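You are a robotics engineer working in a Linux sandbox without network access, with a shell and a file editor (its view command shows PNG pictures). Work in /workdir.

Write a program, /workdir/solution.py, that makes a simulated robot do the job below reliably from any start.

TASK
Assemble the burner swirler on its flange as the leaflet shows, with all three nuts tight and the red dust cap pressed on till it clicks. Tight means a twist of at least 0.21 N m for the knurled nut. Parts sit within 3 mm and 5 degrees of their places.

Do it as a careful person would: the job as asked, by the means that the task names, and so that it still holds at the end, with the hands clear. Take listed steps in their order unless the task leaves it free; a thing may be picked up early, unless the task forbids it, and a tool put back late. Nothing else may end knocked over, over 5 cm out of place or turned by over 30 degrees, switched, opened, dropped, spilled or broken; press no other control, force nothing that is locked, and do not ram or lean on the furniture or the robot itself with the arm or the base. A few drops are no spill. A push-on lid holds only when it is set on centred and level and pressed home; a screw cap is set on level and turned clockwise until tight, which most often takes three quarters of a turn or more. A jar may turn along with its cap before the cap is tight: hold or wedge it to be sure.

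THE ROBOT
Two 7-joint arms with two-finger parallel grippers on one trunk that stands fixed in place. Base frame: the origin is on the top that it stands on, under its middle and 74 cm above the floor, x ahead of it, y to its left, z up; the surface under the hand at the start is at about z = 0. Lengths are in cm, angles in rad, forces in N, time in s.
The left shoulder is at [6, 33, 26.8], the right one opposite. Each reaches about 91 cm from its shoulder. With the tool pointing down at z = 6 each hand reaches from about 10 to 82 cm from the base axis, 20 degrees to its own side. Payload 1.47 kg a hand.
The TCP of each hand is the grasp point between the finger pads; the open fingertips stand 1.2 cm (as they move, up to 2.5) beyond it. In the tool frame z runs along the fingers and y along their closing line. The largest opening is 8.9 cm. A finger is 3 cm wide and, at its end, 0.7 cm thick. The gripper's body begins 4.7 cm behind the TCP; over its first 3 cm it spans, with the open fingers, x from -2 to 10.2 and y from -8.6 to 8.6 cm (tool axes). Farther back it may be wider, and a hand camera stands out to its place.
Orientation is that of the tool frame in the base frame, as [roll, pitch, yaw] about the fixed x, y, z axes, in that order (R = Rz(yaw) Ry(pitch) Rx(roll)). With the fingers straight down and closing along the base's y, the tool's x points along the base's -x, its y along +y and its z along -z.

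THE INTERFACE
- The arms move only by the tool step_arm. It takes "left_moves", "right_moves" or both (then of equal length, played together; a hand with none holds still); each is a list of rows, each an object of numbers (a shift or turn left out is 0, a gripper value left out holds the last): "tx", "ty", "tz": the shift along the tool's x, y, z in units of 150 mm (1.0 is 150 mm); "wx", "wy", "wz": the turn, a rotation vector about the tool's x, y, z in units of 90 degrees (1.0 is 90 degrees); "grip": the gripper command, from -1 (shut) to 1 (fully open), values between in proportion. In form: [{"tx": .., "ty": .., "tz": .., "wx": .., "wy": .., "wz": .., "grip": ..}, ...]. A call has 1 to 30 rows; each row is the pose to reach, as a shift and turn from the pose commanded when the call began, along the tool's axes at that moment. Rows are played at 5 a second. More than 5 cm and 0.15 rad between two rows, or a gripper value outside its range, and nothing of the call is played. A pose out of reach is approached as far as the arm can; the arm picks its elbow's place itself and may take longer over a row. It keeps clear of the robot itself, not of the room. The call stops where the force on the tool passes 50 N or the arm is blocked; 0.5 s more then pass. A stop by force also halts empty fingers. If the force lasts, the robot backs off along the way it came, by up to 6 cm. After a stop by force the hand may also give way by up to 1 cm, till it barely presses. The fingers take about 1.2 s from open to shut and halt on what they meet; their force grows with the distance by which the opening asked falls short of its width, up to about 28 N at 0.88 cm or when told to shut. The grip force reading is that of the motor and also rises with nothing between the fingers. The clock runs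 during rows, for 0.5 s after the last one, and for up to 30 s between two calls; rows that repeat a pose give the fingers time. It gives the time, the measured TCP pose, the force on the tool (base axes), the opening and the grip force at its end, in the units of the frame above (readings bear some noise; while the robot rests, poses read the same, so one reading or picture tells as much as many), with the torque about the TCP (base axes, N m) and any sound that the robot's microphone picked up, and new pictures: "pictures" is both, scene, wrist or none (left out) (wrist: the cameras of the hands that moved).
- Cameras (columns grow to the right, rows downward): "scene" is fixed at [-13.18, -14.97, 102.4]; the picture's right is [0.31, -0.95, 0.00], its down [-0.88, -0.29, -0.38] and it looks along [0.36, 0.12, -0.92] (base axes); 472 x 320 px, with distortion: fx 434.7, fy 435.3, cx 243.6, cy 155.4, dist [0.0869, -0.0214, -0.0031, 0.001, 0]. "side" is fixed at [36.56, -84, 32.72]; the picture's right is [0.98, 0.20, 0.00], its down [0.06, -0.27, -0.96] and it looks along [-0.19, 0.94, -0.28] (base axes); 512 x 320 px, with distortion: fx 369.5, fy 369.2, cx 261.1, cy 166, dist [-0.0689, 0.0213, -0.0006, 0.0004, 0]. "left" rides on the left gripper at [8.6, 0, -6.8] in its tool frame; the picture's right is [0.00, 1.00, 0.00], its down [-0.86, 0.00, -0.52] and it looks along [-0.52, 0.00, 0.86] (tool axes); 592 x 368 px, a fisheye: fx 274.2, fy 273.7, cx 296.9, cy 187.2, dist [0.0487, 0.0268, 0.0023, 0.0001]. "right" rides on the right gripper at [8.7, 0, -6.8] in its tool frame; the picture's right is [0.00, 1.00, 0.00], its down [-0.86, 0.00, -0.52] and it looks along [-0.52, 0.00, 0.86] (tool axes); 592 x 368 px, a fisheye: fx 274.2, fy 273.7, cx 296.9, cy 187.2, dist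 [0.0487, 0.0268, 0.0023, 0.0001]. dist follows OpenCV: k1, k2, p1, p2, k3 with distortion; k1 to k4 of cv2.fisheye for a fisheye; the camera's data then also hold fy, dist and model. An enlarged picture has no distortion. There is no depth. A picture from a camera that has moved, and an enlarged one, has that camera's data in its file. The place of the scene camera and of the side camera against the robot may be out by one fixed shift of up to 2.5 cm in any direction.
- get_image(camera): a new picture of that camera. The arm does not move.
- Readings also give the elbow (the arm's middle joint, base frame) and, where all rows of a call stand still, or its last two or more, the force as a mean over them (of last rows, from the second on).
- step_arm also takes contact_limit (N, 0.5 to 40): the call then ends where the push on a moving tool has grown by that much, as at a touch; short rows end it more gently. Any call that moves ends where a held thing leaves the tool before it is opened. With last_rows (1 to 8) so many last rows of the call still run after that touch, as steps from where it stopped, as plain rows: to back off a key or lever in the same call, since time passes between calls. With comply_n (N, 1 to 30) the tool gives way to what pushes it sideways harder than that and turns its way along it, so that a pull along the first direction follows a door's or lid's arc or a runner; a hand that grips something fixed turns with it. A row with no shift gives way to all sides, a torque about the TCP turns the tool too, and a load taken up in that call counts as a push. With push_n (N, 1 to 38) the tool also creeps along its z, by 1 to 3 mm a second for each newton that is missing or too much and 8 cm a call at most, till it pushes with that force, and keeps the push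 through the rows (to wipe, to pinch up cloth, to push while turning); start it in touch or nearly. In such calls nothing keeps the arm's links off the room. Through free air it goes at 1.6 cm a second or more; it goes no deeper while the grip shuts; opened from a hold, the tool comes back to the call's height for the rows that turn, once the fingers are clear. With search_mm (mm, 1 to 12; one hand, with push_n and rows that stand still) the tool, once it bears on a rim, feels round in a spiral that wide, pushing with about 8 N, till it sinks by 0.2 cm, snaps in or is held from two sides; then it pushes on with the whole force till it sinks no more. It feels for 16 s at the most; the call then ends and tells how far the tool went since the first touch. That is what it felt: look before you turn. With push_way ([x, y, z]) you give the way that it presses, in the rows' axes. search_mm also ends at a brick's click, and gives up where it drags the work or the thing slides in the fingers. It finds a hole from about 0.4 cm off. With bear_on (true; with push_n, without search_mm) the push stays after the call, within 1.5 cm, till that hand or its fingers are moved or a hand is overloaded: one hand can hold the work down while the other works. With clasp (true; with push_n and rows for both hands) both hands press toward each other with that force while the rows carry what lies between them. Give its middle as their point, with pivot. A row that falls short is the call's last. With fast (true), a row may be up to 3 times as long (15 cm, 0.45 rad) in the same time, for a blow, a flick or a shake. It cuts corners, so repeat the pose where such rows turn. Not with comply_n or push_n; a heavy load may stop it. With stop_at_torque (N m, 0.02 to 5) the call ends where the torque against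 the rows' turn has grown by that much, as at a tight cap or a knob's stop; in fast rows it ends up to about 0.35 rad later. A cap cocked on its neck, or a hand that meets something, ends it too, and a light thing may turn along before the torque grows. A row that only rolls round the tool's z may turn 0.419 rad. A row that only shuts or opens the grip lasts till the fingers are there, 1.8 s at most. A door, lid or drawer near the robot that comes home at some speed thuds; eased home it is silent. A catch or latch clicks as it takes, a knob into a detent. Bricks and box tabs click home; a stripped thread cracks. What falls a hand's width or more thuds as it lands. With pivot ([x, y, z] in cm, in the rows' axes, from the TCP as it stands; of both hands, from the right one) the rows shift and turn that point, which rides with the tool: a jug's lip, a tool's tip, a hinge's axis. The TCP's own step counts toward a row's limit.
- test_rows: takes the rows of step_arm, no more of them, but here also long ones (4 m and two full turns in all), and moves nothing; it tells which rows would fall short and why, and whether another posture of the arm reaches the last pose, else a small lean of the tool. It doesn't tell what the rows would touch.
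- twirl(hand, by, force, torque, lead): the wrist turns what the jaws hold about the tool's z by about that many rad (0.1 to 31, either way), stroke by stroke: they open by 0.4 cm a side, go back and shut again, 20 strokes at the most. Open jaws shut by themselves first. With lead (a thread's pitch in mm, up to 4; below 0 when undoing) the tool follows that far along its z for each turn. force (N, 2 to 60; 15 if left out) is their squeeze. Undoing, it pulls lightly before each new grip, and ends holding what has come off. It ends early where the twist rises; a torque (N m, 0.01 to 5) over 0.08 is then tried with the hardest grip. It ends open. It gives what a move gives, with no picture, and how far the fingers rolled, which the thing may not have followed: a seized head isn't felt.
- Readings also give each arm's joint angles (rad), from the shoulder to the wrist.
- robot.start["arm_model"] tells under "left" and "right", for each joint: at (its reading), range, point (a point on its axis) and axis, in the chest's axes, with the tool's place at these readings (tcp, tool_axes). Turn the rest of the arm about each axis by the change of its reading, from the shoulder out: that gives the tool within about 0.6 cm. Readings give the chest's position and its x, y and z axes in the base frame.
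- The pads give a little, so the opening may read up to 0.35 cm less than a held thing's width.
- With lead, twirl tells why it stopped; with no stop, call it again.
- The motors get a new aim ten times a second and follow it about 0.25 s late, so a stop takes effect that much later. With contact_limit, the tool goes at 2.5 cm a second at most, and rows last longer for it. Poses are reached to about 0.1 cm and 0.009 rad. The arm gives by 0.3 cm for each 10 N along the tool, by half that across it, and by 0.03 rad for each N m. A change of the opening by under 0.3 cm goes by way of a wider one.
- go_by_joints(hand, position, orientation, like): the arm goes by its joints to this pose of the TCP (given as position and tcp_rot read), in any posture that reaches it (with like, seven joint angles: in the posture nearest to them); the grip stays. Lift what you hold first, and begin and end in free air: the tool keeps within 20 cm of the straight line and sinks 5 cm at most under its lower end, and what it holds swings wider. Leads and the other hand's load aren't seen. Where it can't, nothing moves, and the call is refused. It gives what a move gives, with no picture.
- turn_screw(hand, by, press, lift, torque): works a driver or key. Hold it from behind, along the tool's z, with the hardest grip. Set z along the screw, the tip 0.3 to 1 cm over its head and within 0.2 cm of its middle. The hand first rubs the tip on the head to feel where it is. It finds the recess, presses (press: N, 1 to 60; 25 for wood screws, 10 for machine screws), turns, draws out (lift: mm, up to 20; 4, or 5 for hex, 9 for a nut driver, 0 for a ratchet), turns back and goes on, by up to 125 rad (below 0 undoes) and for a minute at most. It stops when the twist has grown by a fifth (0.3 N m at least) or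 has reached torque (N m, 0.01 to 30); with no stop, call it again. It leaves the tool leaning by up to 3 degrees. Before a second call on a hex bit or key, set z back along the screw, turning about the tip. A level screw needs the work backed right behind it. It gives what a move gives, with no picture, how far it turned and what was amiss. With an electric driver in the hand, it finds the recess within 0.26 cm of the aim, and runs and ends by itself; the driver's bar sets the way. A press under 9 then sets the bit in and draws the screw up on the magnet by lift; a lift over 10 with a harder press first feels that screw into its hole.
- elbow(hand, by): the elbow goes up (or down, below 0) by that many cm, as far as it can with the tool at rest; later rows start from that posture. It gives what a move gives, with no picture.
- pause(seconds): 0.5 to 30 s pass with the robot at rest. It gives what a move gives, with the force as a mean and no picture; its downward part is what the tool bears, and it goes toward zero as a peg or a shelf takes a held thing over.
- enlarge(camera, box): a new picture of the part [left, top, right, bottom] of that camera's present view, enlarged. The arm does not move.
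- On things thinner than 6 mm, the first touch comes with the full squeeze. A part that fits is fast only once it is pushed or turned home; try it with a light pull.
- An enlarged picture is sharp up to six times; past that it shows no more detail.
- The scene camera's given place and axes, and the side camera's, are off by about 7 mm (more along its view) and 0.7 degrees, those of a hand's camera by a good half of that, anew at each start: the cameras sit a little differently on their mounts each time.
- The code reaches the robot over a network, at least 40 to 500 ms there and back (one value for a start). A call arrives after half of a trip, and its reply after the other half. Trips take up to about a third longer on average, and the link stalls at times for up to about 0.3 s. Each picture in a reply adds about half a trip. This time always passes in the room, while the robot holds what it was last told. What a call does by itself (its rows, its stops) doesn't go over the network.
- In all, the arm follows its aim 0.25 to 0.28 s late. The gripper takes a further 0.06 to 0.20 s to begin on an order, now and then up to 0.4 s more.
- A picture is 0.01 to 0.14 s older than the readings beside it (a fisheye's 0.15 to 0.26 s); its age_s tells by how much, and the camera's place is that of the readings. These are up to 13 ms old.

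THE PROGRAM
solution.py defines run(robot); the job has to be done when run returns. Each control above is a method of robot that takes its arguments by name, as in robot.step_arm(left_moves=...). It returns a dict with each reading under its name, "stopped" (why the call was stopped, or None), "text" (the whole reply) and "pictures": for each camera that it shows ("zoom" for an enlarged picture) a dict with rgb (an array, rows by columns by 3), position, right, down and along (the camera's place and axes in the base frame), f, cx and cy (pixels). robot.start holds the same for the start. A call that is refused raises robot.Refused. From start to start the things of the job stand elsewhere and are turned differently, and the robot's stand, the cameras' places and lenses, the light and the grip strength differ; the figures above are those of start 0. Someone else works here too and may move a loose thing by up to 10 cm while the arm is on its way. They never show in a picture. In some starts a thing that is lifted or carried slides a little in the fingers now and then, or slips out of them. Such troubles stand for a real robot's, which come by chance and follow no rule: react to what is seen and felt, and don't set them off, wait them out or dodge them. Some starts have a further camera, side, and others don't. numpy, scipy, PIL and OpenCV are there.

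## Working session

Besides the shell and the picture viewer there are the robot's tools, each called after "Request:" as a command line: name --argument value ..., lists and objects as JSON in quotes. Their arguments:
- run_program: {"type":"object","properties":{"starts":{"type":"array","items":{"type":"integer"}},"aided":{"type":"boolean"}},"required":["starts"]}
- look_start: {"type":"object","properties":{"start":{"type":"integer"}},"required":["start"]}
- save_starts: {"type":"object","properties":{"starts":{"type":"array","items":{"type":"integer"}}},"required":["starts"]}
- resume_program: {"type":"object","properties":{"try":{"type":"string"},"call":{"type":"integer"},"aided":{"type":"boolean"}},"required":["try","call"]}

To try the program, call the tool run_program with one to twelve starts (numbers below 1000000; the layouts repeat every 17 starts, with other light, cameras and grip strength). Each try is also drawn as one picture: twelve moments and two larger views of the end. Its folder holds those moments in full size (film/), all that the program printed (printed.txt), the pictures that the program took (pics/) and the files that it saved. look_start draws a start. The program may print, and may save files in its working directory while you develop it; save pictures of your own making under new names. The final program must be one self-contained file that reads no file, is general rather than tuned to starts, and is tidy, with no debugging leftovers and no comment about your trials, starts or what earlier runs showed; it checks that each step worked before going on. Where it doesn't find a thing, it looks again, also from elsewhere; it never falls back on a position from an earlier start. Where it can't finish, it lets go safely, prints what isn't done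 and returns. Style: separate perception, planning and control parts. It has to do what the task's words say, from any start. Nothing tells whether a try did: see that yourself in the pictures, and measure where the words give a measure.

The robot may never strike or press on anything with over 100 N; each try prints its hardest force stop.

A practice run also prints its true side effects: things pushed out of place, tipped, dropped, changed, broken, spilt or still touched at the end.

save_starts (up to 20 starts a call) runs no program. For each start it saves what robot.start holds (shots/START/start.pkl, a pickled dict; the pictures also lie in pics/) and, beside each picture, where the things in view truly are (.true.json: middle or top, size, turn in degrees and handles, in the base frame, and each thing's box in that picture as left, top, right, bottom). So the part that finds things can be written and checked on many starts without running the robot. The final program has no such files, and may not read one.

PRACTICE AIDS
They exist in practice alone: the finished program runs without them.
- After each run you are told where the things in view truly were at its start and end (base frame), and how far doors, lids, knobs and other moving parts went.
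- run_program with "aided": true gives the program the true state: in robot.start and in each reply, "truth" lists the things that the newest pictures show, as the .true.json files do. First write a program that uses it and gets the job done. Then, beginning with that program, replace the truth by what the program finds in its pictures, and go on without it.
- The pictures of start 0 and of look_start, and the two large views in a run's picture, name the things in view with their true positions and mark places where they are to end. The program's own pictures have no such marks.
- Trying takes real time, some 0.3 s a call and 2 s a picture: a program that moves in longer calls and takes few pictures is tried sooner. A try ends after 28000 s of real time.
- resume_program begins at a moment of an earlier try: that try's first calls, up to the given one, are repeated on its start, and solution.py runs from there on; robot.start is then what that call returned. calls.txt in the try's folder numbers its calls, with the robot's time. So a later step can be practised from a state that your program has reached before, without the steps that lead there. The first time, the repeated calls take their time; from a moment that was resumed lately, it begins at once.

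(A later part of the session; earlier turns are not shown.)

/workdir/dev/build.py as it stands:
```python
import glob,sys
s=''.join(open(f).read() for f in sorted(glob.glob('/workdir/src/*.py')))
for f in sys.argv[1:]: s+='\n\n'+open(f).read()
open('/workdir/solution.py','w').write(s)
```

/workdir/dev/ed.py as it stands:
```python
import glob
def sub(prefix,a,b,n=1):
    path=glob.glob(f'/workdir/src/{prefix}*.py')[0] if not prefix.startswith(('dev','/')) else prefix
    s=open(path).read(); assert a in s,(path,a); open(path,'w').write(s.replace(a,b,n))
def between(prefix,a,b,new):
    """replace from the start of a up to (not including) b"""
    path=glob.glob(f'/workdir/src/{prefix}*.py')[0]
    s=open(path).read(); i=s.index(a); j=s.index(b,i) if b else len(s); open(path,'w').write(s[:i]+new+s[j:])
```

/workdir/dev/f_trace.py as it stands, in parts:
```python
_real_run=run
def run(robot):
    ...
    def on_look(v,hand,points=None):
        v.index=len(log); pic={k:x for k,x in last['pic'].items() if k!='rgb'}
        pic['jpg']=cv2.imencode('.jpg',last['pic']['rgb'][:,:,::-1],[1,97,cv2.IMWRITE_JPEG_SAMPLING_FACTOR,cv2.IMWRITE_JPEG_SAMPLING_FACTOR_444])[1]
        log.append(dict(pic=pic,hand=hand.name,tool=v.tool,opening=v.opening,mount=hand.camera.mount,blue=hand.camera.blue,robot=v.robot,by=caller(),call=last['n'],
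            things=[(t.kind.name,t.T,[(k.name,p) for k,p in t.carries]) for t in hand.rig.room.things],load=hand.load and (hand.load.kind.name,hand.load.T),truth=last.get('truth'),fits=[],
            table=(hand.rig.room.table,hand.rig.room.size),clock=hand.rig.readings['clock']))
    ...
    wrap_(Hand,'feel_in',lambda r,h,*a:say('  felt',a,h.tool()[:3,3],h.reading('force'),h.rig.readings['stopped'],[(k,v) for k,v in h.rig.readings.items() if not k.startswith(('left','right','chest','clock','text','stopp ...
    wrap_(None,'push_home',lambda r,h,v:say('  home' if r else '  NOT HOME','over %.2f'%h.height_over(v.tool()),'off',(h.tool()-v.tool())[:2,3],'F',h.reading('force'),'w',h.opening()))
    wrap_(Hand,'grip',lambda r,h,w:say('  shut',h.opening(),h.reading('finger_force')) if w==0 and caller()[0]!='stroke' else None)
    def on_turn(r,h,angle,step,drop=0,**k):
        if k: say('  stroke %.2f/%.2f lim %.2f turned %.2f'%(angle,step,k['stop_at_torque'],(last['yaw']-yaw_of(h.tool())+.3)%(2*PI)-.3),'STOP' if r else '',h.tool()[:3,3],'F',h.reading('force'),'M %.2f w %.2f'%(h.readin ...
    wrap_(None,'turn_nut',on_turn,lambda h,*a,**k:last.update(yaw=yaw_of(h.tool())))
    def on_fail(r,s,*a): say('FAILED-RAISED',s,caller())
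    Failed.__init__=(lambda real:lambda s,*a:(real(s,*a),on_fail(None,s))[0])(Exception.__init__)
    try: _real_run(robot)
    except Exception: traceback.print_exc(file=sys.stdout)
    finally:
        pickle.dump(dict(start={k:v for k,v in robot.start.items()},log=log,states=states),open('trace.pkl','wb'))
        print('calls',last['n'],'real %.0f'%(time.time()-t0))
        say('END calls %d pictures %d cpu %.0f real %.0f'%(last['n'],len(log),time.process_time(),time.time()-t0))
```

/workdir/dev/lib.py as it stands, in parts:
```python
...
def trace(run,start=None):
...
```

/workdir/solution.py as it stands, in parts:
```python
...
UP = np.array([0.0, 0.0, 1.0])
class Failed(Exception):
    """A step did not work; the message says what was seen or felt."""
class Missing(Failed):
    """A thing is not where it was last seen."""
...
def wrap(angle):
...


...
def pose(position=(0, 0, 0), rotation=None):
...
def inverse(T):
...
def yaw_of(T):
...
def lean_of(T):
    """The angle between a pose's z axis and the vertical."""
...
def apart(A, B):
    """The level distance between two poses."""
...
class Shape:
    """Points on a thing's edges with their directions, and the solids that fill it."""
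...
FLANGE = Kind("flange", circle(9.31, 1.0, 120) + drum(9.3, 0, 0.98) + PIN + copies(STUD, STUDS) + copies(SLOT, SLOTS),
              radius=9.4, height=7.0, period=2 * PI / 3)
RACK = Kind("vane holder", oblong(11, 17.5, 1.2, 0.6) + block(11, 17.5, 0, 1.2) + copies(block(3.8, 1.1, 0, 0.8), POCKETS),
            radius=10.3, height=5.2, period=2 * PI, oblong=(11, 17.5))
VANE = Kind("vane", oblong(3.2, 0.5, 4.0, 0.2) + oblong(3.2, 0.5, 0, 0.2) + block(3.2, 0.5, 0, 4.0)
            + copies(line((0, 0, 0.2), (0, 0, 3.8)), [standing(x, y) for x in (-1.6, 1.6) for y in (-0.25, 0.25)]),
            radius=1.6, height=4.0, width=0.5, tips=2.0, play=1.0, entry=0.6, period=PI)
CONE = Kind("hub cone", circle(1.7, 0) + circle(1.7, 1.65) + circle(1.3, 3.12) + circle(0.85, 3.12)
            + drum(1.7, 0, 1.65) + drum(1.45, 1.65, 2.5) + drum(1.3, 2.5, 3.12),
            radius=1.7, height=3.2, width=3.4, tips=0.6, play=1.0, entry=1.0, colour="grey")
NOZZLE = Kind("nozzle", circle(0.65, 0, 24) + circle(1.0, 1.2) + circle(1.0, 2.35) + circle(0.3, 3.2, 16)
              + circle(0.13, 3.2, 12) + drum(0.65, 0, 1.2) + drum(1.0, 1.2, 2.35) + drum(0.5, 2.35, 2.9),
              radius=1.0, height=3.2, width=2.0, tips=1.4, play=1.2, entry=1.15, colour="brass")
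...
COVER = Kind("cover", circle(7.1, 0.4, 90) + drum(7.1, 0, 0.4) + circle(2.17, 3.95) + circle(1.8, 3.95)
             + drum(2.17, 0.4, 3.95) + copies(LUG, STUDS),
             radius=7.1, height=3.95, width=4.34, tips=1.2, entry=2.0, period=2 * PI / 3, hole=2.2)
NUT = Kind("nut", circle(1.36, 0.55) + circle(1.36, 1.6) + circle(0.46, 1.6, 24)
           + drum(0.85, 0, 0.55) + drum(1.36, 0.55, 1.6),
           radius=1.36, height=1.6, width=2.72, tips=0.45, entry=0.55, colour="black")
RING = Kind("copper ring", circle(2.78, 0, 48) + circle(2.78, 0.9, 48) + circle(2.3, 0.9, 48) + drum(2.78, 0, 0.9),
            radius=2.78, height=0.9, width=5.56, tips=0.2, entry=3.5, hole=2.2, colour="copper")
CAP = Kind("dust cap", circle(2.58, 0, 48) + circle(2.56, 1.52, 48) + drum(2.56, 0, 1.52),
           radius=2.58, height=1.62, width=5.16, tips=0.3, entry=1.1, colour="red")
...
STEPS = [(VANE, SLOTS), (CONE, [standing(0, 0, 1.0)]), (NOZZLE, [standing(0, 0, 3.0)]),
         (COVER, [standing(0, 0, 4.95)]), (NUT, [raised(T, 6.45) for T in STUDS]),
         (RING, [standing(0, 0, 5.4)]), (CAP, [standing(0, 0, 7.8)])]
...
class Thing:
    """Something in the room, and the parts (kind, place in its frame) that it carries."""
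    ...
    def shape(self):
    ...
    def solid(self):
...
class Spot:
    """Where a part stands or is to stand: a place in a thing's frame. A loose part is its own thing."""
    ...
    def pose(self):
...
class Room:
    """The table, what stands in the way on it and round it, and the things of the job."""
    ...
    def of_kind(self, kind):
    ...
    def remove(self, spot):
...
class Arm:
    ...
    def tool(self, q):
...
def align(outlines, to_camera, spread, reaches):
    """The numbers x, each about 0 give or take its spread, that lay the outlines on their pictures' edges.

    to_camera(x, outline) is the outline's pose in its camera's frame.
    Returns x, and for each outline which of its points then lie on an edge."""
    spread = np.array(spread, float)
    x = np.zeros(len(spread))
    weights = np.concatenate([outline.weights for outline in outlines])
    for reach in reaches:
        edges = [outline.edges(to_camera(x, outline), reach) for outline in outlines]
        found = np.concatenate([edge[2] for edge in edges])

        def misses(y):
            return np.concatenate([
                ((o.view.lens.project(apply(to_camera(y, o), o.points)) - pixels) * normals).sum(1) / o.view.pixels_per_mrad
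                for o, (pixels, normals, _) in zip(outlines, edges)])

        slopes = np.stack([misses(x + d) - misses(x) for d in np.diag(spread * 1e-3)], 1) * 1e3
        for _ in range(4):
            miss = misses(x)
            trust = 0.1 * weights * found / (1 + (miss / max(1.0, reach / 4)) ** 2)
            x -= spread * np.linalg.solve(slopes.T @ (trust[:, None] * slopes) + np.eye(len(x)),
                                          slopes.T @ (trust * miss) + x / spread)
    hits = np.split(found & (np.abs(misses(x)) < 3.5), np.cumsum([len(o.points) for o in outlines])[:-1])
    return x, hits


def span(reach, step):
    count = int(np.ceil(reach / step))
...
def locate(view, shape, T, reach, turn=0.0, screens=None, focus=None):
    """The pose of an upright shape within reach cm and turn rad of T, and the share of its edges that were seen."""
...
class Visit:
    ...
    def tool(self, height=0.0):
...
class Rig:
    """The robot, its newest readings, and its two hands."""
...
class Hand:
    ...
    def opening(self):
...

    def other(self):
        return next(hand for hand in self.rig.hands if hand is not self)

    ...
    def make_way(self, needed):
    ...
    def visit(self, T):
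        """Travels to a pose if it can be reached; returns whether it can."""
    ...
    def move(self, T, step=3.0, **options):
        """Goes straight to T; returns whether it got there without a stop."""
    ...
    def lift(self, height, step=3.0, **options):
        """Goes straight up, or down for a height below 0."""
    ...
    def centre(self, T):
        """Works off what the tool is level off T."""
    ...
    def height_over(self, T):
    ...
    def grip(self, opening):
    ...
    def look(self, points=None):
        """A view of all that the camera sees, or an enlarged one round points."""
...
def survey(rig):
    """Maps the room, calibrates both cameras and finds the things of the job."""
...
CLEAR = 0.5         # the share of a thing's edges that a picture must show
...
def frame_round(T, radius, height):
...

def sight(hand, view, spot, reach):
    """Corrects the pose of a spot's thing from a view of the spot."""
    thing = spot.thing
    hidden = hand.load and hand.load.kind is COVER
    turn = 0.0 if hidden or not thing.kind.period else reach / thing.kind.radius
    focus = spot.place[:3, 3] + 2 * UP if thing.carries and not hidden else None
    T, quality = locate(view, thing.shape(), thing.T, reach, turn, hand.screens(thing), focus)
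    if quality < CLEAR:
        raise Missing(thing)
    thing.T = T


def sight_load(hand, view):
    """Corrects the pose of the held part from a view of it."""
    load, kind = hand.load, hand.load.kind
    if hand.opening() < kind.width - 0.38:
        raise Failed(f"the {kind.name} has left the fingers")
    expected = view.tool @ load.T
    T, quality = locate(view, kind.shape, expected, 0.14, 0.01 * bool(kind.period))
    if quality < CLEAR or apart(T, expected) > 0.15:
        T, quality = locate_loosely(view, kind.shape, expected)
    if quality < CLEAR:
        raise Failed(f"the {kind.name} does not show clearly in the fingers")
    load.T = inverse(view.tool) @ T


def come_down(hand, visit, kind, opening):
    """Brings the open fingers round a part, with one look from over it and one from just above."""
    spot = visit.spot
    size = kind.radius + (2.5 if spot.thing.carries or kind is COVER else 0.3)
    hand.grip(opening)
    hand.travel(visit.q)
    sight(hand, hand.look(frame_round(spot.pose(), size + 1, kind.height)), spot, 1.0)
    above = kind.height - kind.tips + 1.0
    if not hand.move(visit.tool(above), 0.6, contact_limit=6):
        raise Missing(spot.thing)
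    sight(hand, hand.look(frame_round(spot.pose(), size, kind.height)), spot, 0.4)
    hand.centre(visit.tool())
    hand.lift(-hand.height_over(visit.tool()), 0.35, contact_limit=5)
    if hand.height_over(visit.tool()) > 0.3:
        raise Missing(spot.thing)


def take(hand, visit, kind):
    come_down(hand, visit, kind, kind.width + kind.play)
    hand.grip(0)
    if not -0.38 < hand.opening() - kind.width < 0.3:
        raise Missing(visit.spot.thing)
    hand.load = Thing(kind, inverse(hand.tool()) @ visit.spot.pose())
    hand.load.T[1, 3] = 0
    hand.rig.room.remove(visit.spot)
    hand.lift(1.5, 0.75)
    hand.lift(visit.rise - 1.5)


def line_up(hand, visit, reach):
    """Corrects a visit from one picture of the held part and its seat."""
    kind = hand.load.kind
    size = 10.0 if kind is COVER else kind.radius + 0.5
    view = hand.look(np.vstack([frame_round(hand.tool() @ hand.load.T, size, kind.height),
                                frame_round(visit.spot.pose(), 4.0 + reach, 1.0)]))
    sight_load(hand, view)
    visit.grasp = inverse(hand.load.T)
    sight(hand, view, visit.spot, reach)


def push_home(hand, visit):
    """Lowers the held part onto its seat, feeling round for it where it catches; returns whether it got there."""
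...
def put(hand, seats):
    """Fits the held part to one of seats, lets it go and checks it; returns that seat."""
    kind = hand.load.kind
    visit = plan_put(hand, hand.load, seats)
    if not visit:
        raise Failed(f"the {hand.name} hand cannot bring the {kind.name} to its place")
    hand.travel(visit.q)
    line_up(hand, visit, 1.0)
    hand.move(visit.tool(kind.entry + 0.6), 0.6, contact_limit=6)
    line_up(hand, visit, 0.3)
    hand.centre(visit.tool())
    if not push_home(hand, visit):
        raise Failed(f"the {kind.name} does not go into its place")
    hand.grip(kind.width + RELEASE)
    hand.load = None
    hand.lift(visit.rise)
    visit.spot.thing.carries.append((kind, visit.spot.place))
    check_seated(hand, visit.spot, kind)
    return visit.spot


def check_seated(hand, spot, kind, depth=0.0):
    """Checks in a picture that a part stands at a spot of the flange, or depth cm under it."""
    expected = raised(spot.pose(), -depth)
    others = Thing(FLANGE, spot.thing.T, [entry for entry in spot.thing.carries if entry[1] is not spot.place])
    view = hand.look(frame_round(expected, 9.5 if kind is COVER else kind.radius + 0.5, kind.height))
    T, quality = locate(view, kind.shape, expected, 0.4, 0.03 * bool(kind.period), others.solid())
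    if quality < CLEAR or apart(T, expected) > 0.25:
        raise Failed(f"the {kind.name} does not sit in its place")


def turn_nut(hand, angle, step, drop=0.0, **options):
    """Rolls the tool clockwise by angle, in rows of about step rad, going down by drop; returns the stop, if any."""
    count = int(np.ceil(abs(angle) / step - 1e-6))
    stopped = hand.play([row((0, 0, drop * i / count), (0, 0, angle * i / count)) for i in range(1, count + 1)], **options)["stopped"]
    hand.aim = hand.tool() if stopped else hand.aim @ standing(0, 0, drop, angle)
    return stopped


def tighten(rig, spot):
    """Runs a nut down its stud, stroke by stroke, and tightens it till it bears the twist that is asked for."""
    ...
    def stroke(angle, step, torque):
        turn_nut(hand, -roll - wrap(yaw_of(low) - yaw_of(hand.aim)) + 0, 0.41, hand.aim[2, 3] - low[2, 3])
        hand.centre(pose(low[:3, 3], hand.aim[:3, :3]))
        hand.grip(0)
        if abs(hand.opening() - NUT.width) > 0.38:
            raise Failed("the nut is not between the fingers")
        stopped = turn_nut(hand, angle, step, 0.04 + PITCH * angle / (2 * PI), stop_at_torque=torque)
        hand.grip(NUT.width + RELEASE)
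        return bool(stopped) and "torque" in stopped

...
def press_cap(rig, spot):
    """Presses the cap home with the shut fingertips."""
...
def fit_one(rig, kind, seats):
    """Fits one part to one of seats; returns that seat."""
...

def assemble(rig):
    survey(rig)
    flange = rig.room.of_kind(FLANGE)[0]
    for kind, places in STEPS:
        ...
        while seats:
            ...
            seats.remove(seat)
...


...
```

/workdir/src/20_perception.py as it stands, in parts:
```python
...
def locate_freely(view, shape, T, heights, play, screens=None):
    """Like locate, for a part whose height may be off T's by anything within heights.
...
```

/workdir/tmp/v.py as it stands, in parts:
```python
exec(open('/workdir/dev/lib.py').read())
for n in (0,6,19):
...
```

View /workdir/runs/022_start15/film.png

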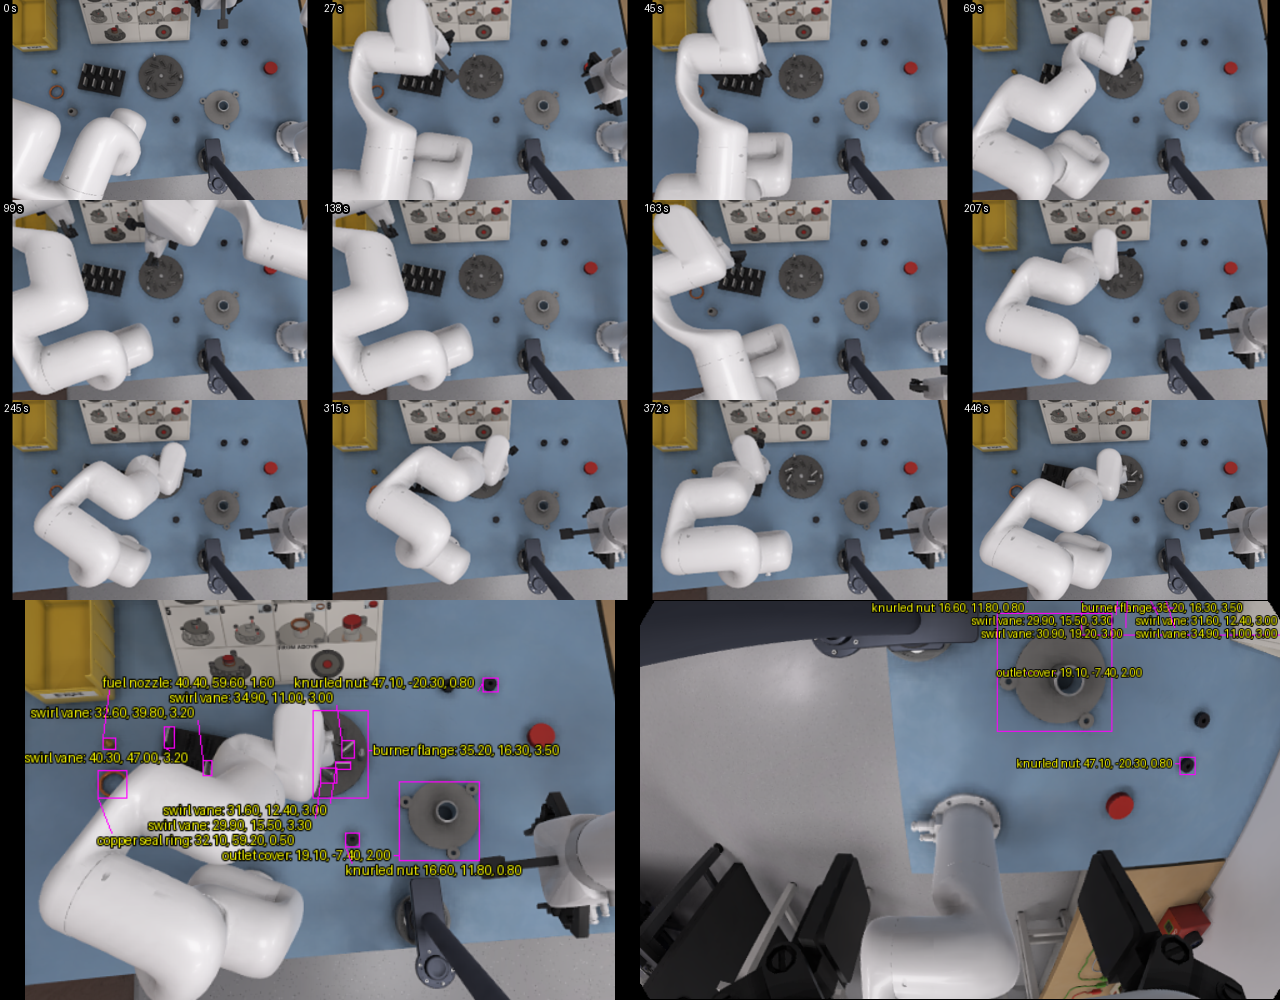

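```bash
cd /workdir && cat runs/022_start15/trace.txt | head -120; cat dev/t5.py; cat runs/022_start15/calls.txt | sed -n 60,100p | cut -c1-150
```

```text
  77.3 calibrated q=0.93 [35.21 16.25]
  77.3 calibrated q=0.93 [35.22 16.25]
 120.6 calibrated q=0.92 [35.2  16.27]
 120.6 calibrated q=0.92 [35.2  16.26]
 164.4   see #1 orient/survey q=0.89 d=[0.   0.12 0.  ] yaw 0.116 lean 0.000
 164.4   see #7 orient/survey q=0.65 d=[-0.46 -1.35  0.  ] yaw 0.005 lean 0.000
 164.4   see #7 orient/survey q=0.86 d=[-0.16 -0.14  0.  ] yaw 0.007 lean 0.000
 164.4 survey [('flange', [35.2, 16.3]), ('cover', [20.1, -7.2]), ('holder', [35.5, 40.9]), ('cap', [34.8, -29.2]), ('ring', [32.1, 59.3]), ('nozzle', [40.2, 59.6]), ('cone', [23.1, 52.7]), ('nut', [47.1, -20.5]), ('nut', [47.7, -11.5]), ('nut', [16.5, 11.6])]
 164.4 == vane: left at [39.11 43.6 ] tilt 0 heading -16 cost 0.8 1.1 call 90
 181.3   see #27 sight/come_down q=0.95 d=[ 0.24 -0.09  0.  ] yaw -0.002 lean 0.000
 185.5   see #28 sight/come_down q=0.92 d=[-0.09  0.01  0.  ] yaw 0.001 lean 0.000
 188.1   centred [ 0.03 -0.02] calls 2
 190.6   come_down by -2.93 limit 5 -> ok [39.17 43.45  5.73] F [ 1.  -0.8  0.6]
 191.9   shut 0.46 20.8
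 197.4   see #29 sight_load/line_up q=0.95 d=[-0.07  0.1   0.  ] yaw 0.002 lean 0.004
 197.4   see #29 sight/line_up q=0.93 d=[-0.03 -0.02  0.  ] yaw -0.001 lean 0.000
 203.6   see #30 sight_load/line_up q=1.00 d=[-0.01 -0.01  0.  ] yaw 0.005 lean 0.004
 203.6   see #30 sight/line_up q=0.90 d=[-0.01  0.02  0.  ] yaw 0.002 lean 0.000
 203.6   centred [-0.02 -0.04] calls 0
 205.9   push_home by -1.35 limit 5 -> stop [37.32 20.94  6.13] F [ 0.8  1.1 -0.4]
 209.9 STOPPED step_arm stopped in row 3 (left hand): it sank and bears again, or is held from two sides; the commanded pose is now the measured one
 209.9   felt (2, 9) [37.23 21.05  5.55] [ 0.3 -0.6  1.1] stopped in row 3 (left hand): it sank and bears again, or is held from two sides; the commanded pose is now the measured one [('the left tool went since the first touch', [-0.14, 0.09, -0.54])]
 211.1   home over -0.02 off [-0.07  0.09] F [-0.7 -0.4  1. ] w 0.46
 215.2   see #31 check_seated/put q=1.00 d=[-0.02  0.06  0.  ] yaw -0.004 lean 0.000
 215.2 == vane: left at [38.28 40.04] tilt 0 heading -16 cost 0.7 1.1 call 119
 220.4   see #32 sight/come_down q=0.98 d=[ 0.08 -0.01  0.  ] yaw -0.000 lean 0.000
 224.5   see #33 sight/come_down q=0.91 d=[-0.07 -0.01  0.  ] yaw 0.003 lean 0.000
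 228.1   centred [ 0.05 -0.05] calls 3
 230.7   come_down by -3.03 limit 5 -> ok [38.24 40.03  5.61] F [-0.4  0.6 -0.7]
 232.0   shut 0.48 20.3
 238.2   see #34 sight_load/line_up q=1.00 d=[-0.07  0.07  0.  ] yaw 0.014 lean 0.004
 238.2   see #34 sight/line_up q=0.95 d=[0.02 0.01 0.  ] yaw 0.001 lean 0.000
 245.3   see #35 sight_load/line_up q=0.98 d=[-0.04  0.    0.  ] yaw 0.023 lean 0.004
 245.3   see #35 sight/line_up q=0.73 d=[0.   0.04 0.  ] yaw -0.002 lean 0.000
 248.8   centred [-0.05  0.05] calls 3
 250.7   push_home by -1.27 limit 5 -> stop [31.64 12.59  5.95] F [ 0.  -0.2  0.9]
 256.7 STOPPED step_arm stopped in row 3 (left hand): it sank and bears again, or is held from two sides; the commanded pose is now the measured one
 256.7   felt (2, 9) [31.7  12.52  5.43] [0.6 0.5 0.4] stopped in row 3 (left hand): it sank and bears again, or is held from two sides; the commanded pose is now the measured one [('the left tool went since the first touch', [0.03, 0.01, -0.53])]
 258.1   home over 0.01 off [0.   0.03] F [ 0.  -0.3  0.1] w 0.48
 261.9   see #36 check_seated/put q=0.98 d=[-0.02 -0.05  0.  ] yaw -0.015 lean 0.000
 261.9 == vane: left at [37.32 36.57] tilt 0 heading -16 cost 0.8 1.0 call 150
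 267.0   see #37 sight/come_down q=0.99 d=[0.09 0.   0.  ] yaw -0.002 lean 0.000
 271.1   see #38 sight/come_down q=0.90 d=[-0.09  0.01  0.  ] yaw 0.006 lean 0.000
 274.7   centred [0.06 0.02] calls 3
 277.2   come_down by -3.00 limit 5 -> ok [37.31 36.64  5.65] F [ 0.6  0.5 -0.7]
 278.8   shut 0.48 20.2
 284.5   see #39 sight_load/line_up q=1.00 d=[-0.13  0.04  0.  ] yaw 0.020 lean 0.004
 284.5   see #39 sight/line_up q=0.94 d=[ 0.   -0.05  0.  ] yaw 0.001 lean 0.000
 290.9   see #40 sight_load/line_up q=0.98 d=[-0.01 -0.01  0.  ] yaw 0.010 lean 0.005
 290.9   see #40 sight/line_up q=0.77 d=[-0.06  0.02  0.  ] yaw 0.004 lean 0.000
 294.4   centred [-0.05  0.05] calls 3
 296.4   push_home by -1.30 limit 5 -> stop [34.89 11.06  5.98] F [-0.4  0.9  0.2]
 315.3   felt (2, 9) [34.89 11.03  5.4 ] [-0.2  3.2  6.9] None [('the left tool went since the first touch', [-0.03, -0.05, -0.03])]
 316.6   home over -0.07 off [-0.08 -0.07] F [1.1 3.4 5.8] w 0.48
 321.1   see #41 check_seated/put q=0.95 d=[ 0.07 -0.15  0.  ] yaw -0.009 lean 0.000
 321.1 == vane: left at [34.52 46.69] tilt 0 heading -15 cost 0.8 1.4 call 181
 326.8   see #42 sight/come_down q=0.95 d=[ 0.12 -0.02  0.  ] yaw -0.007 lean 0.000
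 330.9   see #43 sight/come_down q=0.95 d=[-0.02  0.    0.  ] yaw -0.000 lean 0.000
 330.9   centred [0.01 0.04] calls 0
 333.9   come_down by -3.06 limit 5 -> ok [34.68 46.65  5.63] F [ 0.8  1.  -0.5]
 335.2   shut 0.49 20.1
 340.8   see #44 sight_load/line_up q=0.82 d=[-0.05 -0.04  0.  ] yaw 0.009 lean 0.005
 340.8   see #44 sight/line_up q=0.92 d=[ 0.11 -0.05  0.  ] yaw -0.002 lean 0.000
 347.2   see #45 sight_load/line_up q=0.87 d=[-0.03 -0.03  0.  ] yaw 0.027 lean 0.001
 347.2   see #45 sight/line_up q=0.84 d=[-0.03  0.    0.  ] yaw -0.001 lean 0.000
 347.2   centred [-0.04  0.01] calls 0
 349.8   push_home by -1.29 limit 5 -> ok [33.83 21.23  5.42] F [-0.6 -0.3  1.4]
 351.0   home over -0.02 off [ 0.03 -0.04] F [ 0.3 -0.1  0.7] w 0.49
 355.4   see #46 check_seated/put q=0.97 d=[-0.03  0.05  0.  ] yaw -0.005 lean 0.000
 355.4 == vane: left at [36.43 33.09] tilt 0 heading -16 cost 0.9 1.7 call 204
 360.1   see #47 sight/come_down q=1.00 d=[-0.04  0.02  0.  ] yaw 0.000 lean 0.000
 364.3   see #48 sight/come_down q=0.99 d=[ 0.05 -0.02  0.  ] yaw 0.001 lean 0.000
 367.8   centred [0.06 0.06] calls 3
 370.4   come_down by -2.95 limit 5 -> ok [36.41 33.1   5.71] F [ 0.3  0.2 -0.1]
 371.7   shut 0.5 20.3
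 377.9   see #49 sight_load/line_up q=1.00 d=[0.08 0.19 0.  ] yaw 0.018 lean 0.004
 377.9   see #49 sight_load/line_up q=0.78 d=[ 0.48  0.62 -1.05] yaw 0.002 lean 0.108
 377.9   see #49 sight/line_up q=0.88 d=[0.   0.02 0.  ] yaw -0.004 lean 0.000
 384.2   see #50 sight_load/line_up q=0.93 d=[-0.02  0.01  0.  ] yaw 0.018 lean 0.003
 384.2   see #50 sight/line_up q=0.73 d=[0.03 0.09 0.  ] yaw 0.005 lean 0.000
 387.7   centred [0.07 0.  ] calls 3
 390.4   push_home by -1.42 limit 5 -> stop [29.32 14.78  6.26] F [ 0.3 -0.3  0.9]
 391.6   home over -0.17 off [0.14 0.  ] F [0.1 0.  0.3] w 0.5
 395.8   see #51 check_seated/put q=0.94 d=[0.04 0.02 0.  ] yaw 0.004 lean 0.000
 395.8 == vane: left at [33.69 43.21] tilt 0 heading -16 cost 1.3 2.0 call 233
 401.1   see #52 sight/come_down q=0.95 d=[0.03 0.   0.  ] yaw -0.003 lean 0.000
 405.2   see #53 sight/come_down q=0.92 d=[-0.03  0.01  0.  ] yaw 0.005 lean 0.000
 408.8   centred [ 0.05 -0.06] calls 3
 411.3   come_down by -2.97 limit 5 -> ok [33.64 43.1   5.72] F [-0.1  0.4  0. ]
 412.6   shut 0.45 20.2
 418.4   see #54 sight_load/line_up q=0.92 d=[ 0.14 -0.04  0.  ] yaw 0.012 lean 0.001
 418.4   see #54 sight/line_up q=0.82 d=[-0.03 -0.09  0.  ] yaw 0.001 lean 0.000
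 424.9   see #55 sight_load/line_up q=0.91 d=[ 0.02 -0.03  0.  ] yaw 0.023 lean 0.000
 424.9   see #55 sight/line_up q=0.75 d=[-0.01 -0.05  0.  ] yaw -0.011 lean 0.000
 428.5   centred [-0.03  0.08] calls 3
 429.8   push_home by -1.33 limit 5 -> stop [30.67 19.28  6.55] F [ 0.  -0.1  0.9]
 438.2 STOPPED step_arm stopped in row 3 (left hand): it sank and bears again, or is held from two sides; the commanded pose is now the measured one
 438.2   felt (2, 9) [30.85 19.16  5.84] [ 0.4 -0.2  1.1] stopped in row 3 (left hand): it sank and bears again, or is held from two sides; the commanded pose is now the measured one [('the left tool went since the first touch', [0.15, -0.11, -0.71])]
 445.1 STOPPED step_arm stopped in row 3 (left hand): it sank and bears again, or is held from two sides; the commanded pose is now the measured one
 445.1   felt (4, 9) [30.91 19.31  5.83] [-0.9 -1.5  1. ] stopped in row 3 (left hand): it sank and bears again, or is held from two sides; the commanded pose is now the measured one [('the left tool went since the first touch', [0.03, 0.14, -0.01])]
 446.3   NOT HOME over 0.32 off [0.22 0.1 ] F [-0.4 -1.4  0.7] w 0.45
 446.3 FAILED-RAISED the vane does not go into its place ['put', 'fit_one', 'assemble', 'run']
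 446.3 END calls 262 pictures 56 cpu 49 real 351
from lib import *
def intool(v,T,k):
    M=inverse(v.tool)@T; c=apply(M,[0,0,k.height/2]); return 'x %.2f y %.2f z %.2f pitch %.3f'%(*c,M[0,2])
for run in (21,22):
  d=trace(run)
  for i,e in enumerate(d['log']):
    if e['load'] and e['by'][0]=='line_up':
        v=view_of(d,i); k=v.load.kind; t=held_truth(e)
        if d['log'][i-1]['load'] is None: T0=v.load.T
        T,q=locate_freely(v,k.shape,v.tool@T0,(-1.6,.45),.05); T2,q2=locate(v,k.shape,v.tool@T0,0.14,.01)
        print(i,'true',apply(inverse(e['tool']),t['centre']),'| prior',intool(v,v.tool@T0,k),'| free',intool(v,T,k),'q %.2f'%q,'| level',intool(v,T2,k)[:14],'q %.2f'%q2)
    if e['by'][0]=='check_seated':
        v=view_of(d,i); T0=e['fits'][0][1]; F=v.things[0]; F.carries.pop()
        T,q=locate_freely(v,VANE.shape,T0,(-.3,1.25),.15,F.solid()); print('    seated',(T-T0)[:3,3],'lean %.3f q %.2f'%(lean_of(T),q))
60 105.0 s enlarge
61 106.5 s go_by_joints
62 107.7 s pause
63 108.0 s enlarge
64 110.9 s go_by_joints
65 112.2 s pause
66 112.4 s enlarge
67 115.1 s go_by_joints
68 116.3 s pause
69 116.5 s enlarge
70 119.4 s go_by_joints
71 120.6 s pause
72 120.8 s enlarge
73 137.6 s go_by_joints
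74 138.8 s pause
75 139.0 s get_image
76 141.9 s go_by_joints
77 145.4 s go_by_joints
78 146.6 s pause
79 146.8 s get_image
80 149.8 s go_by_joints
81 151.0 s pause
82 151.2 s get_image
83 154.5 s go_by_joints
84 156.8 s go_by_joints
85 158.0 s pause
86 158.2 s get_image
87 161.9 s go_by_joints
88 163.2 s go_by_joints
89 164.4 s pause
90 164.6 s get_image
91 175.2 s step_arm
92 176.7 s go_by_joints
93 178.1 s go_by_joints
94 180.1 s go_by_joints
95 181.3 s pause
96 181.5 s enlarge
97 184.2 s step_arm
98 185.5 s pause
99 185.7 s enlarge
100 186.9 s step_arm
```

```bash
cd /workdir && cat > tmp/e.py <<'EOF'
import sys; sys.path.insert(0,'/workdir/dev')
from ed import *
between('60','def sight_load','def come_down','''def sight_load(hand, view):
    """Corrects the pose of the held part from a view of it."""
    load, kind = hand.load, hand.load.kind
    T, quality = locate_freely(view, kind.shape, view.tool @ load.T, (-1.6, 0.45), 0.05)
    if quality < CLEAR:
        raise Failed(f"the {kind.name} does not show clearly in the fingers")
    load.T = inverse(view.tool) @ T


''')
between('60','def take','def line_up','''def take(hand, visit, kind):
    """Grips a part, sees how it lies in the fingers while it still stands, and lifts it."""
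    come_down(hand, visit, kind, kind.width + kind.play)
    hand.grip(0)
    if not hand.holds(kind):
        raise Missing(visit.spot.thing)
    expected = inverse(hand.tool()) @ visit.spot.pose()
    expected[1, 3] = 0
    view = hand.look(frame_round(hand.tool() @ expected, reach_of(kind), kind.height))
    T, quality = locate(view, kind.shape, view.tool @ expected, 0.25, 0.03 * bool(kind.period))
    hand.load = Thing(kind, inverse(view.tool) @ T if quality > CLEAR else expected)
    hand.rig.room.remove(visit.spot)
    hand.lift(1.5, 0.75)
    hand.lift(visit.rise - 1.5)


''')
sub('60','''def sight(hand''','''def reach_of(kind):
    """The radius that a close picture of a part has to take in."""
    return np.linalg.norm(kind.shape.points[:, :2], axis=1).max() + 0.5


def sight(hand''')
sub('60','''    size = 10.0 if kind is COVER else kind.radius + 0.5
    view = hand.look(np.vstack([frame_round(hand.tool() @ hand.load.T, size, kind.height),''','''    if not hand.holds(kind):
        raise Failed(f"the {kind.name} has left the fingers")
    view = hand.look(np.vstack([frame_round(hand.tool() @ hand.load.T, reach_of(kind), kind.height),''')
sub('60','''    hand.move(visit.tool(kind.entry + 0.6), 0.6, contact_limit=6)
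    line_up(hand, visit, 0.3)
    hand.centre(visit.tool())
    if not push_home(hand, visit):
        raise Failed(f"the {kind.name} does not go into its place")
''','''    for _ in range(4):
        hand.move(visit.tool(kind.entry + 0.6), 0.6, contact_limit=6)
        line_up(hand, visit, 0.3)
        hand.centre(visit.tool())
        if push_home(hand, visit):
            break
        hand.lift(kind.entry + 0.6 - hand.height_over(visit.tool()), 0.3)
    else:
        raise Failed(f"the {kind.name} does not go into its place")
''')
between('60','    view = hand.look(frame_round(expected, 9.5','def turn_nut','''    view = hand.look(frame_round(expected, reach_of(kind), kind.height))
    T, quality = locate_freely(view, kind.shape, expected, (-0.3, 1.25), 0.15, others.solid())
    if quality < CLEAR or apart(T, expected) > 0.25 or abs(T[2, 3] - expected[2, 3]) > 0.3 or lean_of(T) > 0.08:
        raise Failed(f"the {kind.name} does not sit in its place")


''')
sub('60',"turn_nut(hand, -roll - wrap(yaw_of(low) - yaw_of(hand.aim)) + 0, 0.41,","turn_nut(hand, -roll - wrap(yaw_of(low) - yaw_of(hand.aim)), 0.41,")
sub('60',"        if abs(hand.opening() - NUT.width) > 0.38:","        if not hand.holds(NUT):")
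sub('40','''    def other(self):''','''    def holds(self, kind):
        """Whether the fingers stand as far apart as a part is wide."""
        return -0.38 < self.opening() - kind.width < 0.3

    def other(self):''')
between('70','def assemble',None,'''def free_seats(flange, kind, places):
    return [Spot(flange, place) for place in places
            if not any(held is kind and apart(at, place) < 0.1 for held, at in flange.carries)]


def assemble(rig):
    flange = rig.room.of_kind(FLANGE)[0]
    for kind, places in STEPS:
        while seats := free_seats(flange, kind, places):
            seat = fit_one(rig, kind, seats)
            if kind is NUT:
                tighten(rig, seat)
            if kind is CAP:
                press_cap(rig, seat)
    for hand in rig.hands:
        hand.make_way(np.array([[*flange.T[:3, 3] + z * UP, 12] for z in (5, 15)]))


def run(robot):
    rig = Rig(robot)
    try:
        survey(rig)
        assemble(rig)
    except Failed as trouble:
        print(f"Not done: {trouble}.")
''')
sub('dev/f_trace.py',"    try: _real_run(robot)\n","""    if 'RESUME' in G:
        import base64,zlib
        st0,S=pickle.loads(zlib.decompress(base64.b85decode(RESUME)))
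        class Proxy:
            start={**st0,**{k:v for k,v in robot.start.items() if k not in('pictures','arm_model')}}
            def __getattr__(s,k): return getattr(real_robot,k)
        for p in st0['pictures'].values(): p['rgb']=np.zeros(p['rgb'],np.uint8)
        real_robot,robot=robot,Proxy()
        K={k.name:k for k in (FLANGE,RACK,VANE,CONE,NOZZLE,COVER,NUT,RING,CAP)}
        def restore(rig):
            last['n']=S['call']
            rig.readings=S['readings']
            rig.room=Room(S['table'],S['size'],Shape(drums=S['fixtures'][0],blocks=S['fixtures'][1]),S['clutter'],[Thing(K[n],T,[(K[k],p) for k,p in c]) for n,T,c in S['things']])
            for h in rig.hands: h.camera.mount,h.camera.blue=S['cams'][h.name]; h.aim=h.tool(); h.resting=S.get('resting',{}).get(h.name,False)
        G['survey']=restore
    try: _real_run(robot)
""")
sub('dev/f_trace.py',"call=last['n'],\n          things","call=last['n'],resting={h.name:h.resting for h in rig.hands},\n          things")
sub('dev/f_trace.py',"dict(start={k:v for k,v in robot.start.items()},","dict(start={k:v for k,v in (FULLSTART if 'FULLSTART' in G else robot.start).items()},")
EOF
python3 tmp/e.py && cat > dev/resume.py <<'EOF'
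# python3 dev/resume.py RUN START CALL [extra footers] : builds solution.py that resumes from the state saved at that call
import sys,glob,pickle,zlib,base64,subprocess
run,start,call=map(int,sys.argv[1:4])
d=pickle.load(open(glob.glob(f'/workdir/runs/{run:03d}_start{start}/trace.pkl')[0],'rb'))
S=[s for s in d['states'] if s['call']==call][0]
st={k:v for k,v in d['start'].items() if k!='truth'}
st['pictures']={h:{**p,'rgb':p['rgb'].shape} for h,p in st['pictures'].items()}
open('/workdir/tmp/f_resume.py','w').write('RESUME=%r\n'%base64.b85encode(zlib.compress(pickle.dumps((st,S)))).decode())
subprocess.run(['python3','/workdir/dev/build.py','/workdir/tmp/f_resume.py',*sys.argv[4:],'/workdir/dev/f_trace.py'])
EOF
python3 dev/build.py dev/f_trace.py && python3 -c "import ast;ast.parse(open('solution.py').read())" && python3 -m pyflakes solution.py 2>&1 | head
```

```text
python3.13: No module named pyflakes
```

Request:
run_program --starts '[15,4,1]' --aided true

```text
start 15: the program ran to its end; ended at 605 s after 370 calls; force stops 0; side effects: none; picture: runs/023_start15/film.png
truly, at the start (base frame, cm): burner flange middle [35.2, 16.3, 3.5], turned -74.0 degrees; swirl vane middle [40.3, 47.0, 3.2], turned -16.0 degrees; swirl vane middle [39.3, 43.5, 3.2], turned -16.0 degrees; swirl vane middle [38.3, 40.1, 3.2], turned -16.0 degrees; swirl vane middle [37.4, 36.6, 3.2], turned -16.0 degrees; swirl vane middle [36.4, 33.1, 3.2], turned -16.0 degrees; swirl vane middle [34.6, 46.7, 3.2], turned -16.0 degrees; swirl vane middle [33.6, 43.3, 3.2], turned -16.0 degrees; swirl vane middle [32.7, 39.8, 3.2], turned -16.0 degrees; swirl vane middle [31.7, 36.3, 3.2], turned -16.0 degrees; hub cone middle [23.2, 52.8, 1.6], turned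 40.0 degrees; fuel nozzle middle [40.4, 59.6, 1.6], turned 179.0 degrees; outlet cover middle [19.1, -7.4, 2.0], turned 97.0 degrees; copper seal ring middle [32.1, 59.2, 0.5], turned -84.0 degrees; knurled nut middle [16.6, 11.8, 0.8], turned -52.0 degrees; knurled nut middle [47.1, -20.3, 0.8], turned 122.0 degrees
truly, at the end (base frame, cm): burner flange middle [35.2, 16.3, 3.5], turned -74.0 degrees; swirl vane middle [40.3, 15.0, 3.0], turned -154.0 degrees; swirl vane middle [37.3, 21.0, 3.0], turned -73.0 degrees; swirl vane middle [34.9, 11.1, 3.0], turned -53.0 degrees; swirl vane middle [31.6, 12.5, 3.0], turned -93.0 degrees; swirl vane middle [30.0, 15.7, 3.0], turned 48.0 degrees; swirl vane middle [33.7, 21.2, 3.0], turned -33.0 degrees; swirl vane middle [30.9, 19.1, 3.0], turned -174.0 degrees; swirl vane middle [39.9, 18.5, 3.0], turned 66.0 degrees; swirl vane middle [38.3, 12.1, 3.0], turned -12.0 degrees; hub cone middle [26.1, 51.8, 1.6], turned 37.0 degrees; fuel nozzle middle [40.4, 59.6, 1.6], turned 179.0 degrees; outlet cover middle [19.1, -7.4, 2.0], turned 97.0 degrees; copper seal ring middle [32.1, 59.2, 0.5], turned -84.0 degrees; knurled nut middle [16.6, 11.8, 0.8], turned -52.0 degrees; knurled nut middle [47.1, -20.3, 0.8], turned 122.0 degrees
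Not done: the left arm was stopped: stopped (left hand): the held thing left the tool; the commanded pose is now the measured one.
calls 370 real 603

start 4: the program ran to its end; ended at 688 s after 426 calls; force stops 0; side effects: none; picture: runs/023_start4/film.png
truly, at the start (base frame, cm): burner flange middle [27.1, 17.9, 3.5], turned -115.0 degrees; swirl vane middle [25.4, 49.2, 3.2], turned 6.0 degrees; swirl vane middle [25.7, 45.6, 3.2], turned 6.0 degrees; swirl vane middle [26.0, 42.0, 3.2], turned 6.0 degrees; swirl vane middle [26.4, 38.4, 3.2], turned 6.0 degrees; swirl vane middle [26.7, 34.8, 3.2], turned 6.0 degrees; swirl vane middle [20.2, 46.9, 3.2], turned 6.0 degrees; swirl vane middle [20.5, 43.3, 3.2], turned 6.0 degrees; swirl vane middle [20.8, 39.7, 3.2], turned 6.0 degrees; swirl vane middle [21.2, 36.1, 3.2], turned 6.0 degrees; hub cone middle [34.4, 34.0, 1.6], turned 179.0 degrees; fuel nozzle middle [19.1, 62.3, 1.6], turned 14.0 degrees; outlet cover middle [12.8, -15.1, 2.0], turned 178.0 degrees; copper seal ring middle [11.0, 58.4, 0.5], turned 14.0 degrees; knurled nut middle [20.9, -2.3, 0.8], turned -166.0 degrees; knurled nut middle [41.0, -19.3, 0.8], turned -33.0 degrees
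truly, at the end (base frame, cm): burner flange middle [27.2, 17.9, 3.5], turned -115.0 degrees; swirl vane middle [30.2, 13.8, 3.0], turned -14.0 degrees; swirl vane middle [32.2, 16.7, 3.0], turned 26.0 degrees; swirl vane middle [26.8, 12.7, 3.0], turned -54.0 degrees; swirl vane middle [31.8, 20.2, 3.0], turned 67.0 degrees; swirl vane middle [22.9, 20.8, 3.0], turned 6.0 degrees; swirl vane middle [23.5, 14.2, 3.0], turned -94.0 degrees; swirl vane middle [29.3, 22.6, 3.0], turned -73.0 degrees; swirl vane middle [22.0, 17.4, 3.0], turned -134.0 degrees; swirl vane middle [25.8, 22.9, 3.0], turned -35.0 degrees; hub cone middle [27.1, 18.0, 2.6], turned 125.0 degrees; fuel nozzle middle [27.1, 18.0, 4.6], turned 3.0 degrees; outlet cover middle [12.8, -15.1, 2.0], turned 178.0 degrees; copper seal ring middle [11.0, 58.4, 0.5], turned 14.0 degrees; knurled nut middle [20.9, -2.3, 0.8], turned -166.0 degrees; knurled nut middle [41.0, -19.3, 0.8], turned -33.0 degrees
Not done: the nozzle does not sit in its place.
calls 426 real 680

start 1: the program ran to its end; ended at 138 s after 81 calls; force stops 0; side effects: none; picture: runs/023_start1/film.png
truly, at the start (base frame, cm): burner flange middle [36.1, 14.5, 3.5], turned -133.0 degrees; swirl vane middle [61.5, 38.1, 3.2], turned -36.0 degrees; swirl vane middle [59.4, 35.2, 3.2], turned -36.0 degrees; swirl vane middle [57.3, 32.3, 3.2], turned -36.0 degrees; swirl vane middle [55.1, 29.4, 3.2], turned -36.0 degrees; swirl vane middle [53.0, 26.5, 3.2], turned -36.0 degrees; swirl vane middle [56.1, 39.8, 3.2], turned -36.0 degrees; swirl vane middle [54.0, 36.9, 3.2], turned -36.0 degrees; swirl vane middle [51.8, 34.0, 3.2], turned -36.0 degrees; swirl vane middle [49.7, 31.1, 3.2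], turned -36.0 degrees; hub cone middle [49.0, 48.4, 1.6], turned 81.0 degrees; fuel nozzle middle [43.2, 25.9, 1.6], turned -67.0 degrees; outlet cover middle [22.4, -1.3, 2.0], turned 138.0 degrees; copper seal ring middle [67.9, 55.8, 0.5], turned 32.0 degrees; knurled nut middle [5.7, -9.9, 0.8], turned 157.0 degrees; knurled nut middle [17.0, 22.4, 0.8], turned -113.0 degrees
truly, at the end (base frame, cm): burner flange middle [36.1, 14.5, 3.5], turned -133.0 degrees; swirl vane middle [61.5, 38.1, 3.2], turned -36.0 degrees; swirl vane middle [59.4, 35.2, 3.2], turned -36.0 degrees; swirl vane middle [57.3, 32.3, 3.2], turned -36.0 degrees; swirl vane middle [55.1, 29.4, 3.2], turned -36.0 degrees; swirl vane middle [53.0, 26.5, 3.2], turned -36.0 degrees; swirl vane middle [56.1, 39.8, 3.2], turned -36.0 degrees; swirl vane middle [54.0, 36.9, 3.2], turned -36.0 degrees; swirl vane middle [51.8, 34.0, 3.2], turned -36.0 degrees; swirl vane middle [49.7, 31.1, 3.2], turned -36.0 degrees; hub cone middle [49.0, 48.4, 1.6], turned 81.0 degrees; fuel nozzle middle [43.2, 25.9, 1.6], turned -67.0 degrees; outlet cover middle [22.4, -1.3, 2.0], turned 138.0 degrees; copper seal ring middle [67.9, 55.8, 0.5], turned 32.0 degrees; knurled nut middle [5.7, -9.9, 0.8], turned 157.0 degrees; knurled nut middle [17.0, 22.4, 0.8], turned -113.0 degrees
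Not done: no free way for the arm.
calls 81 real 152
```

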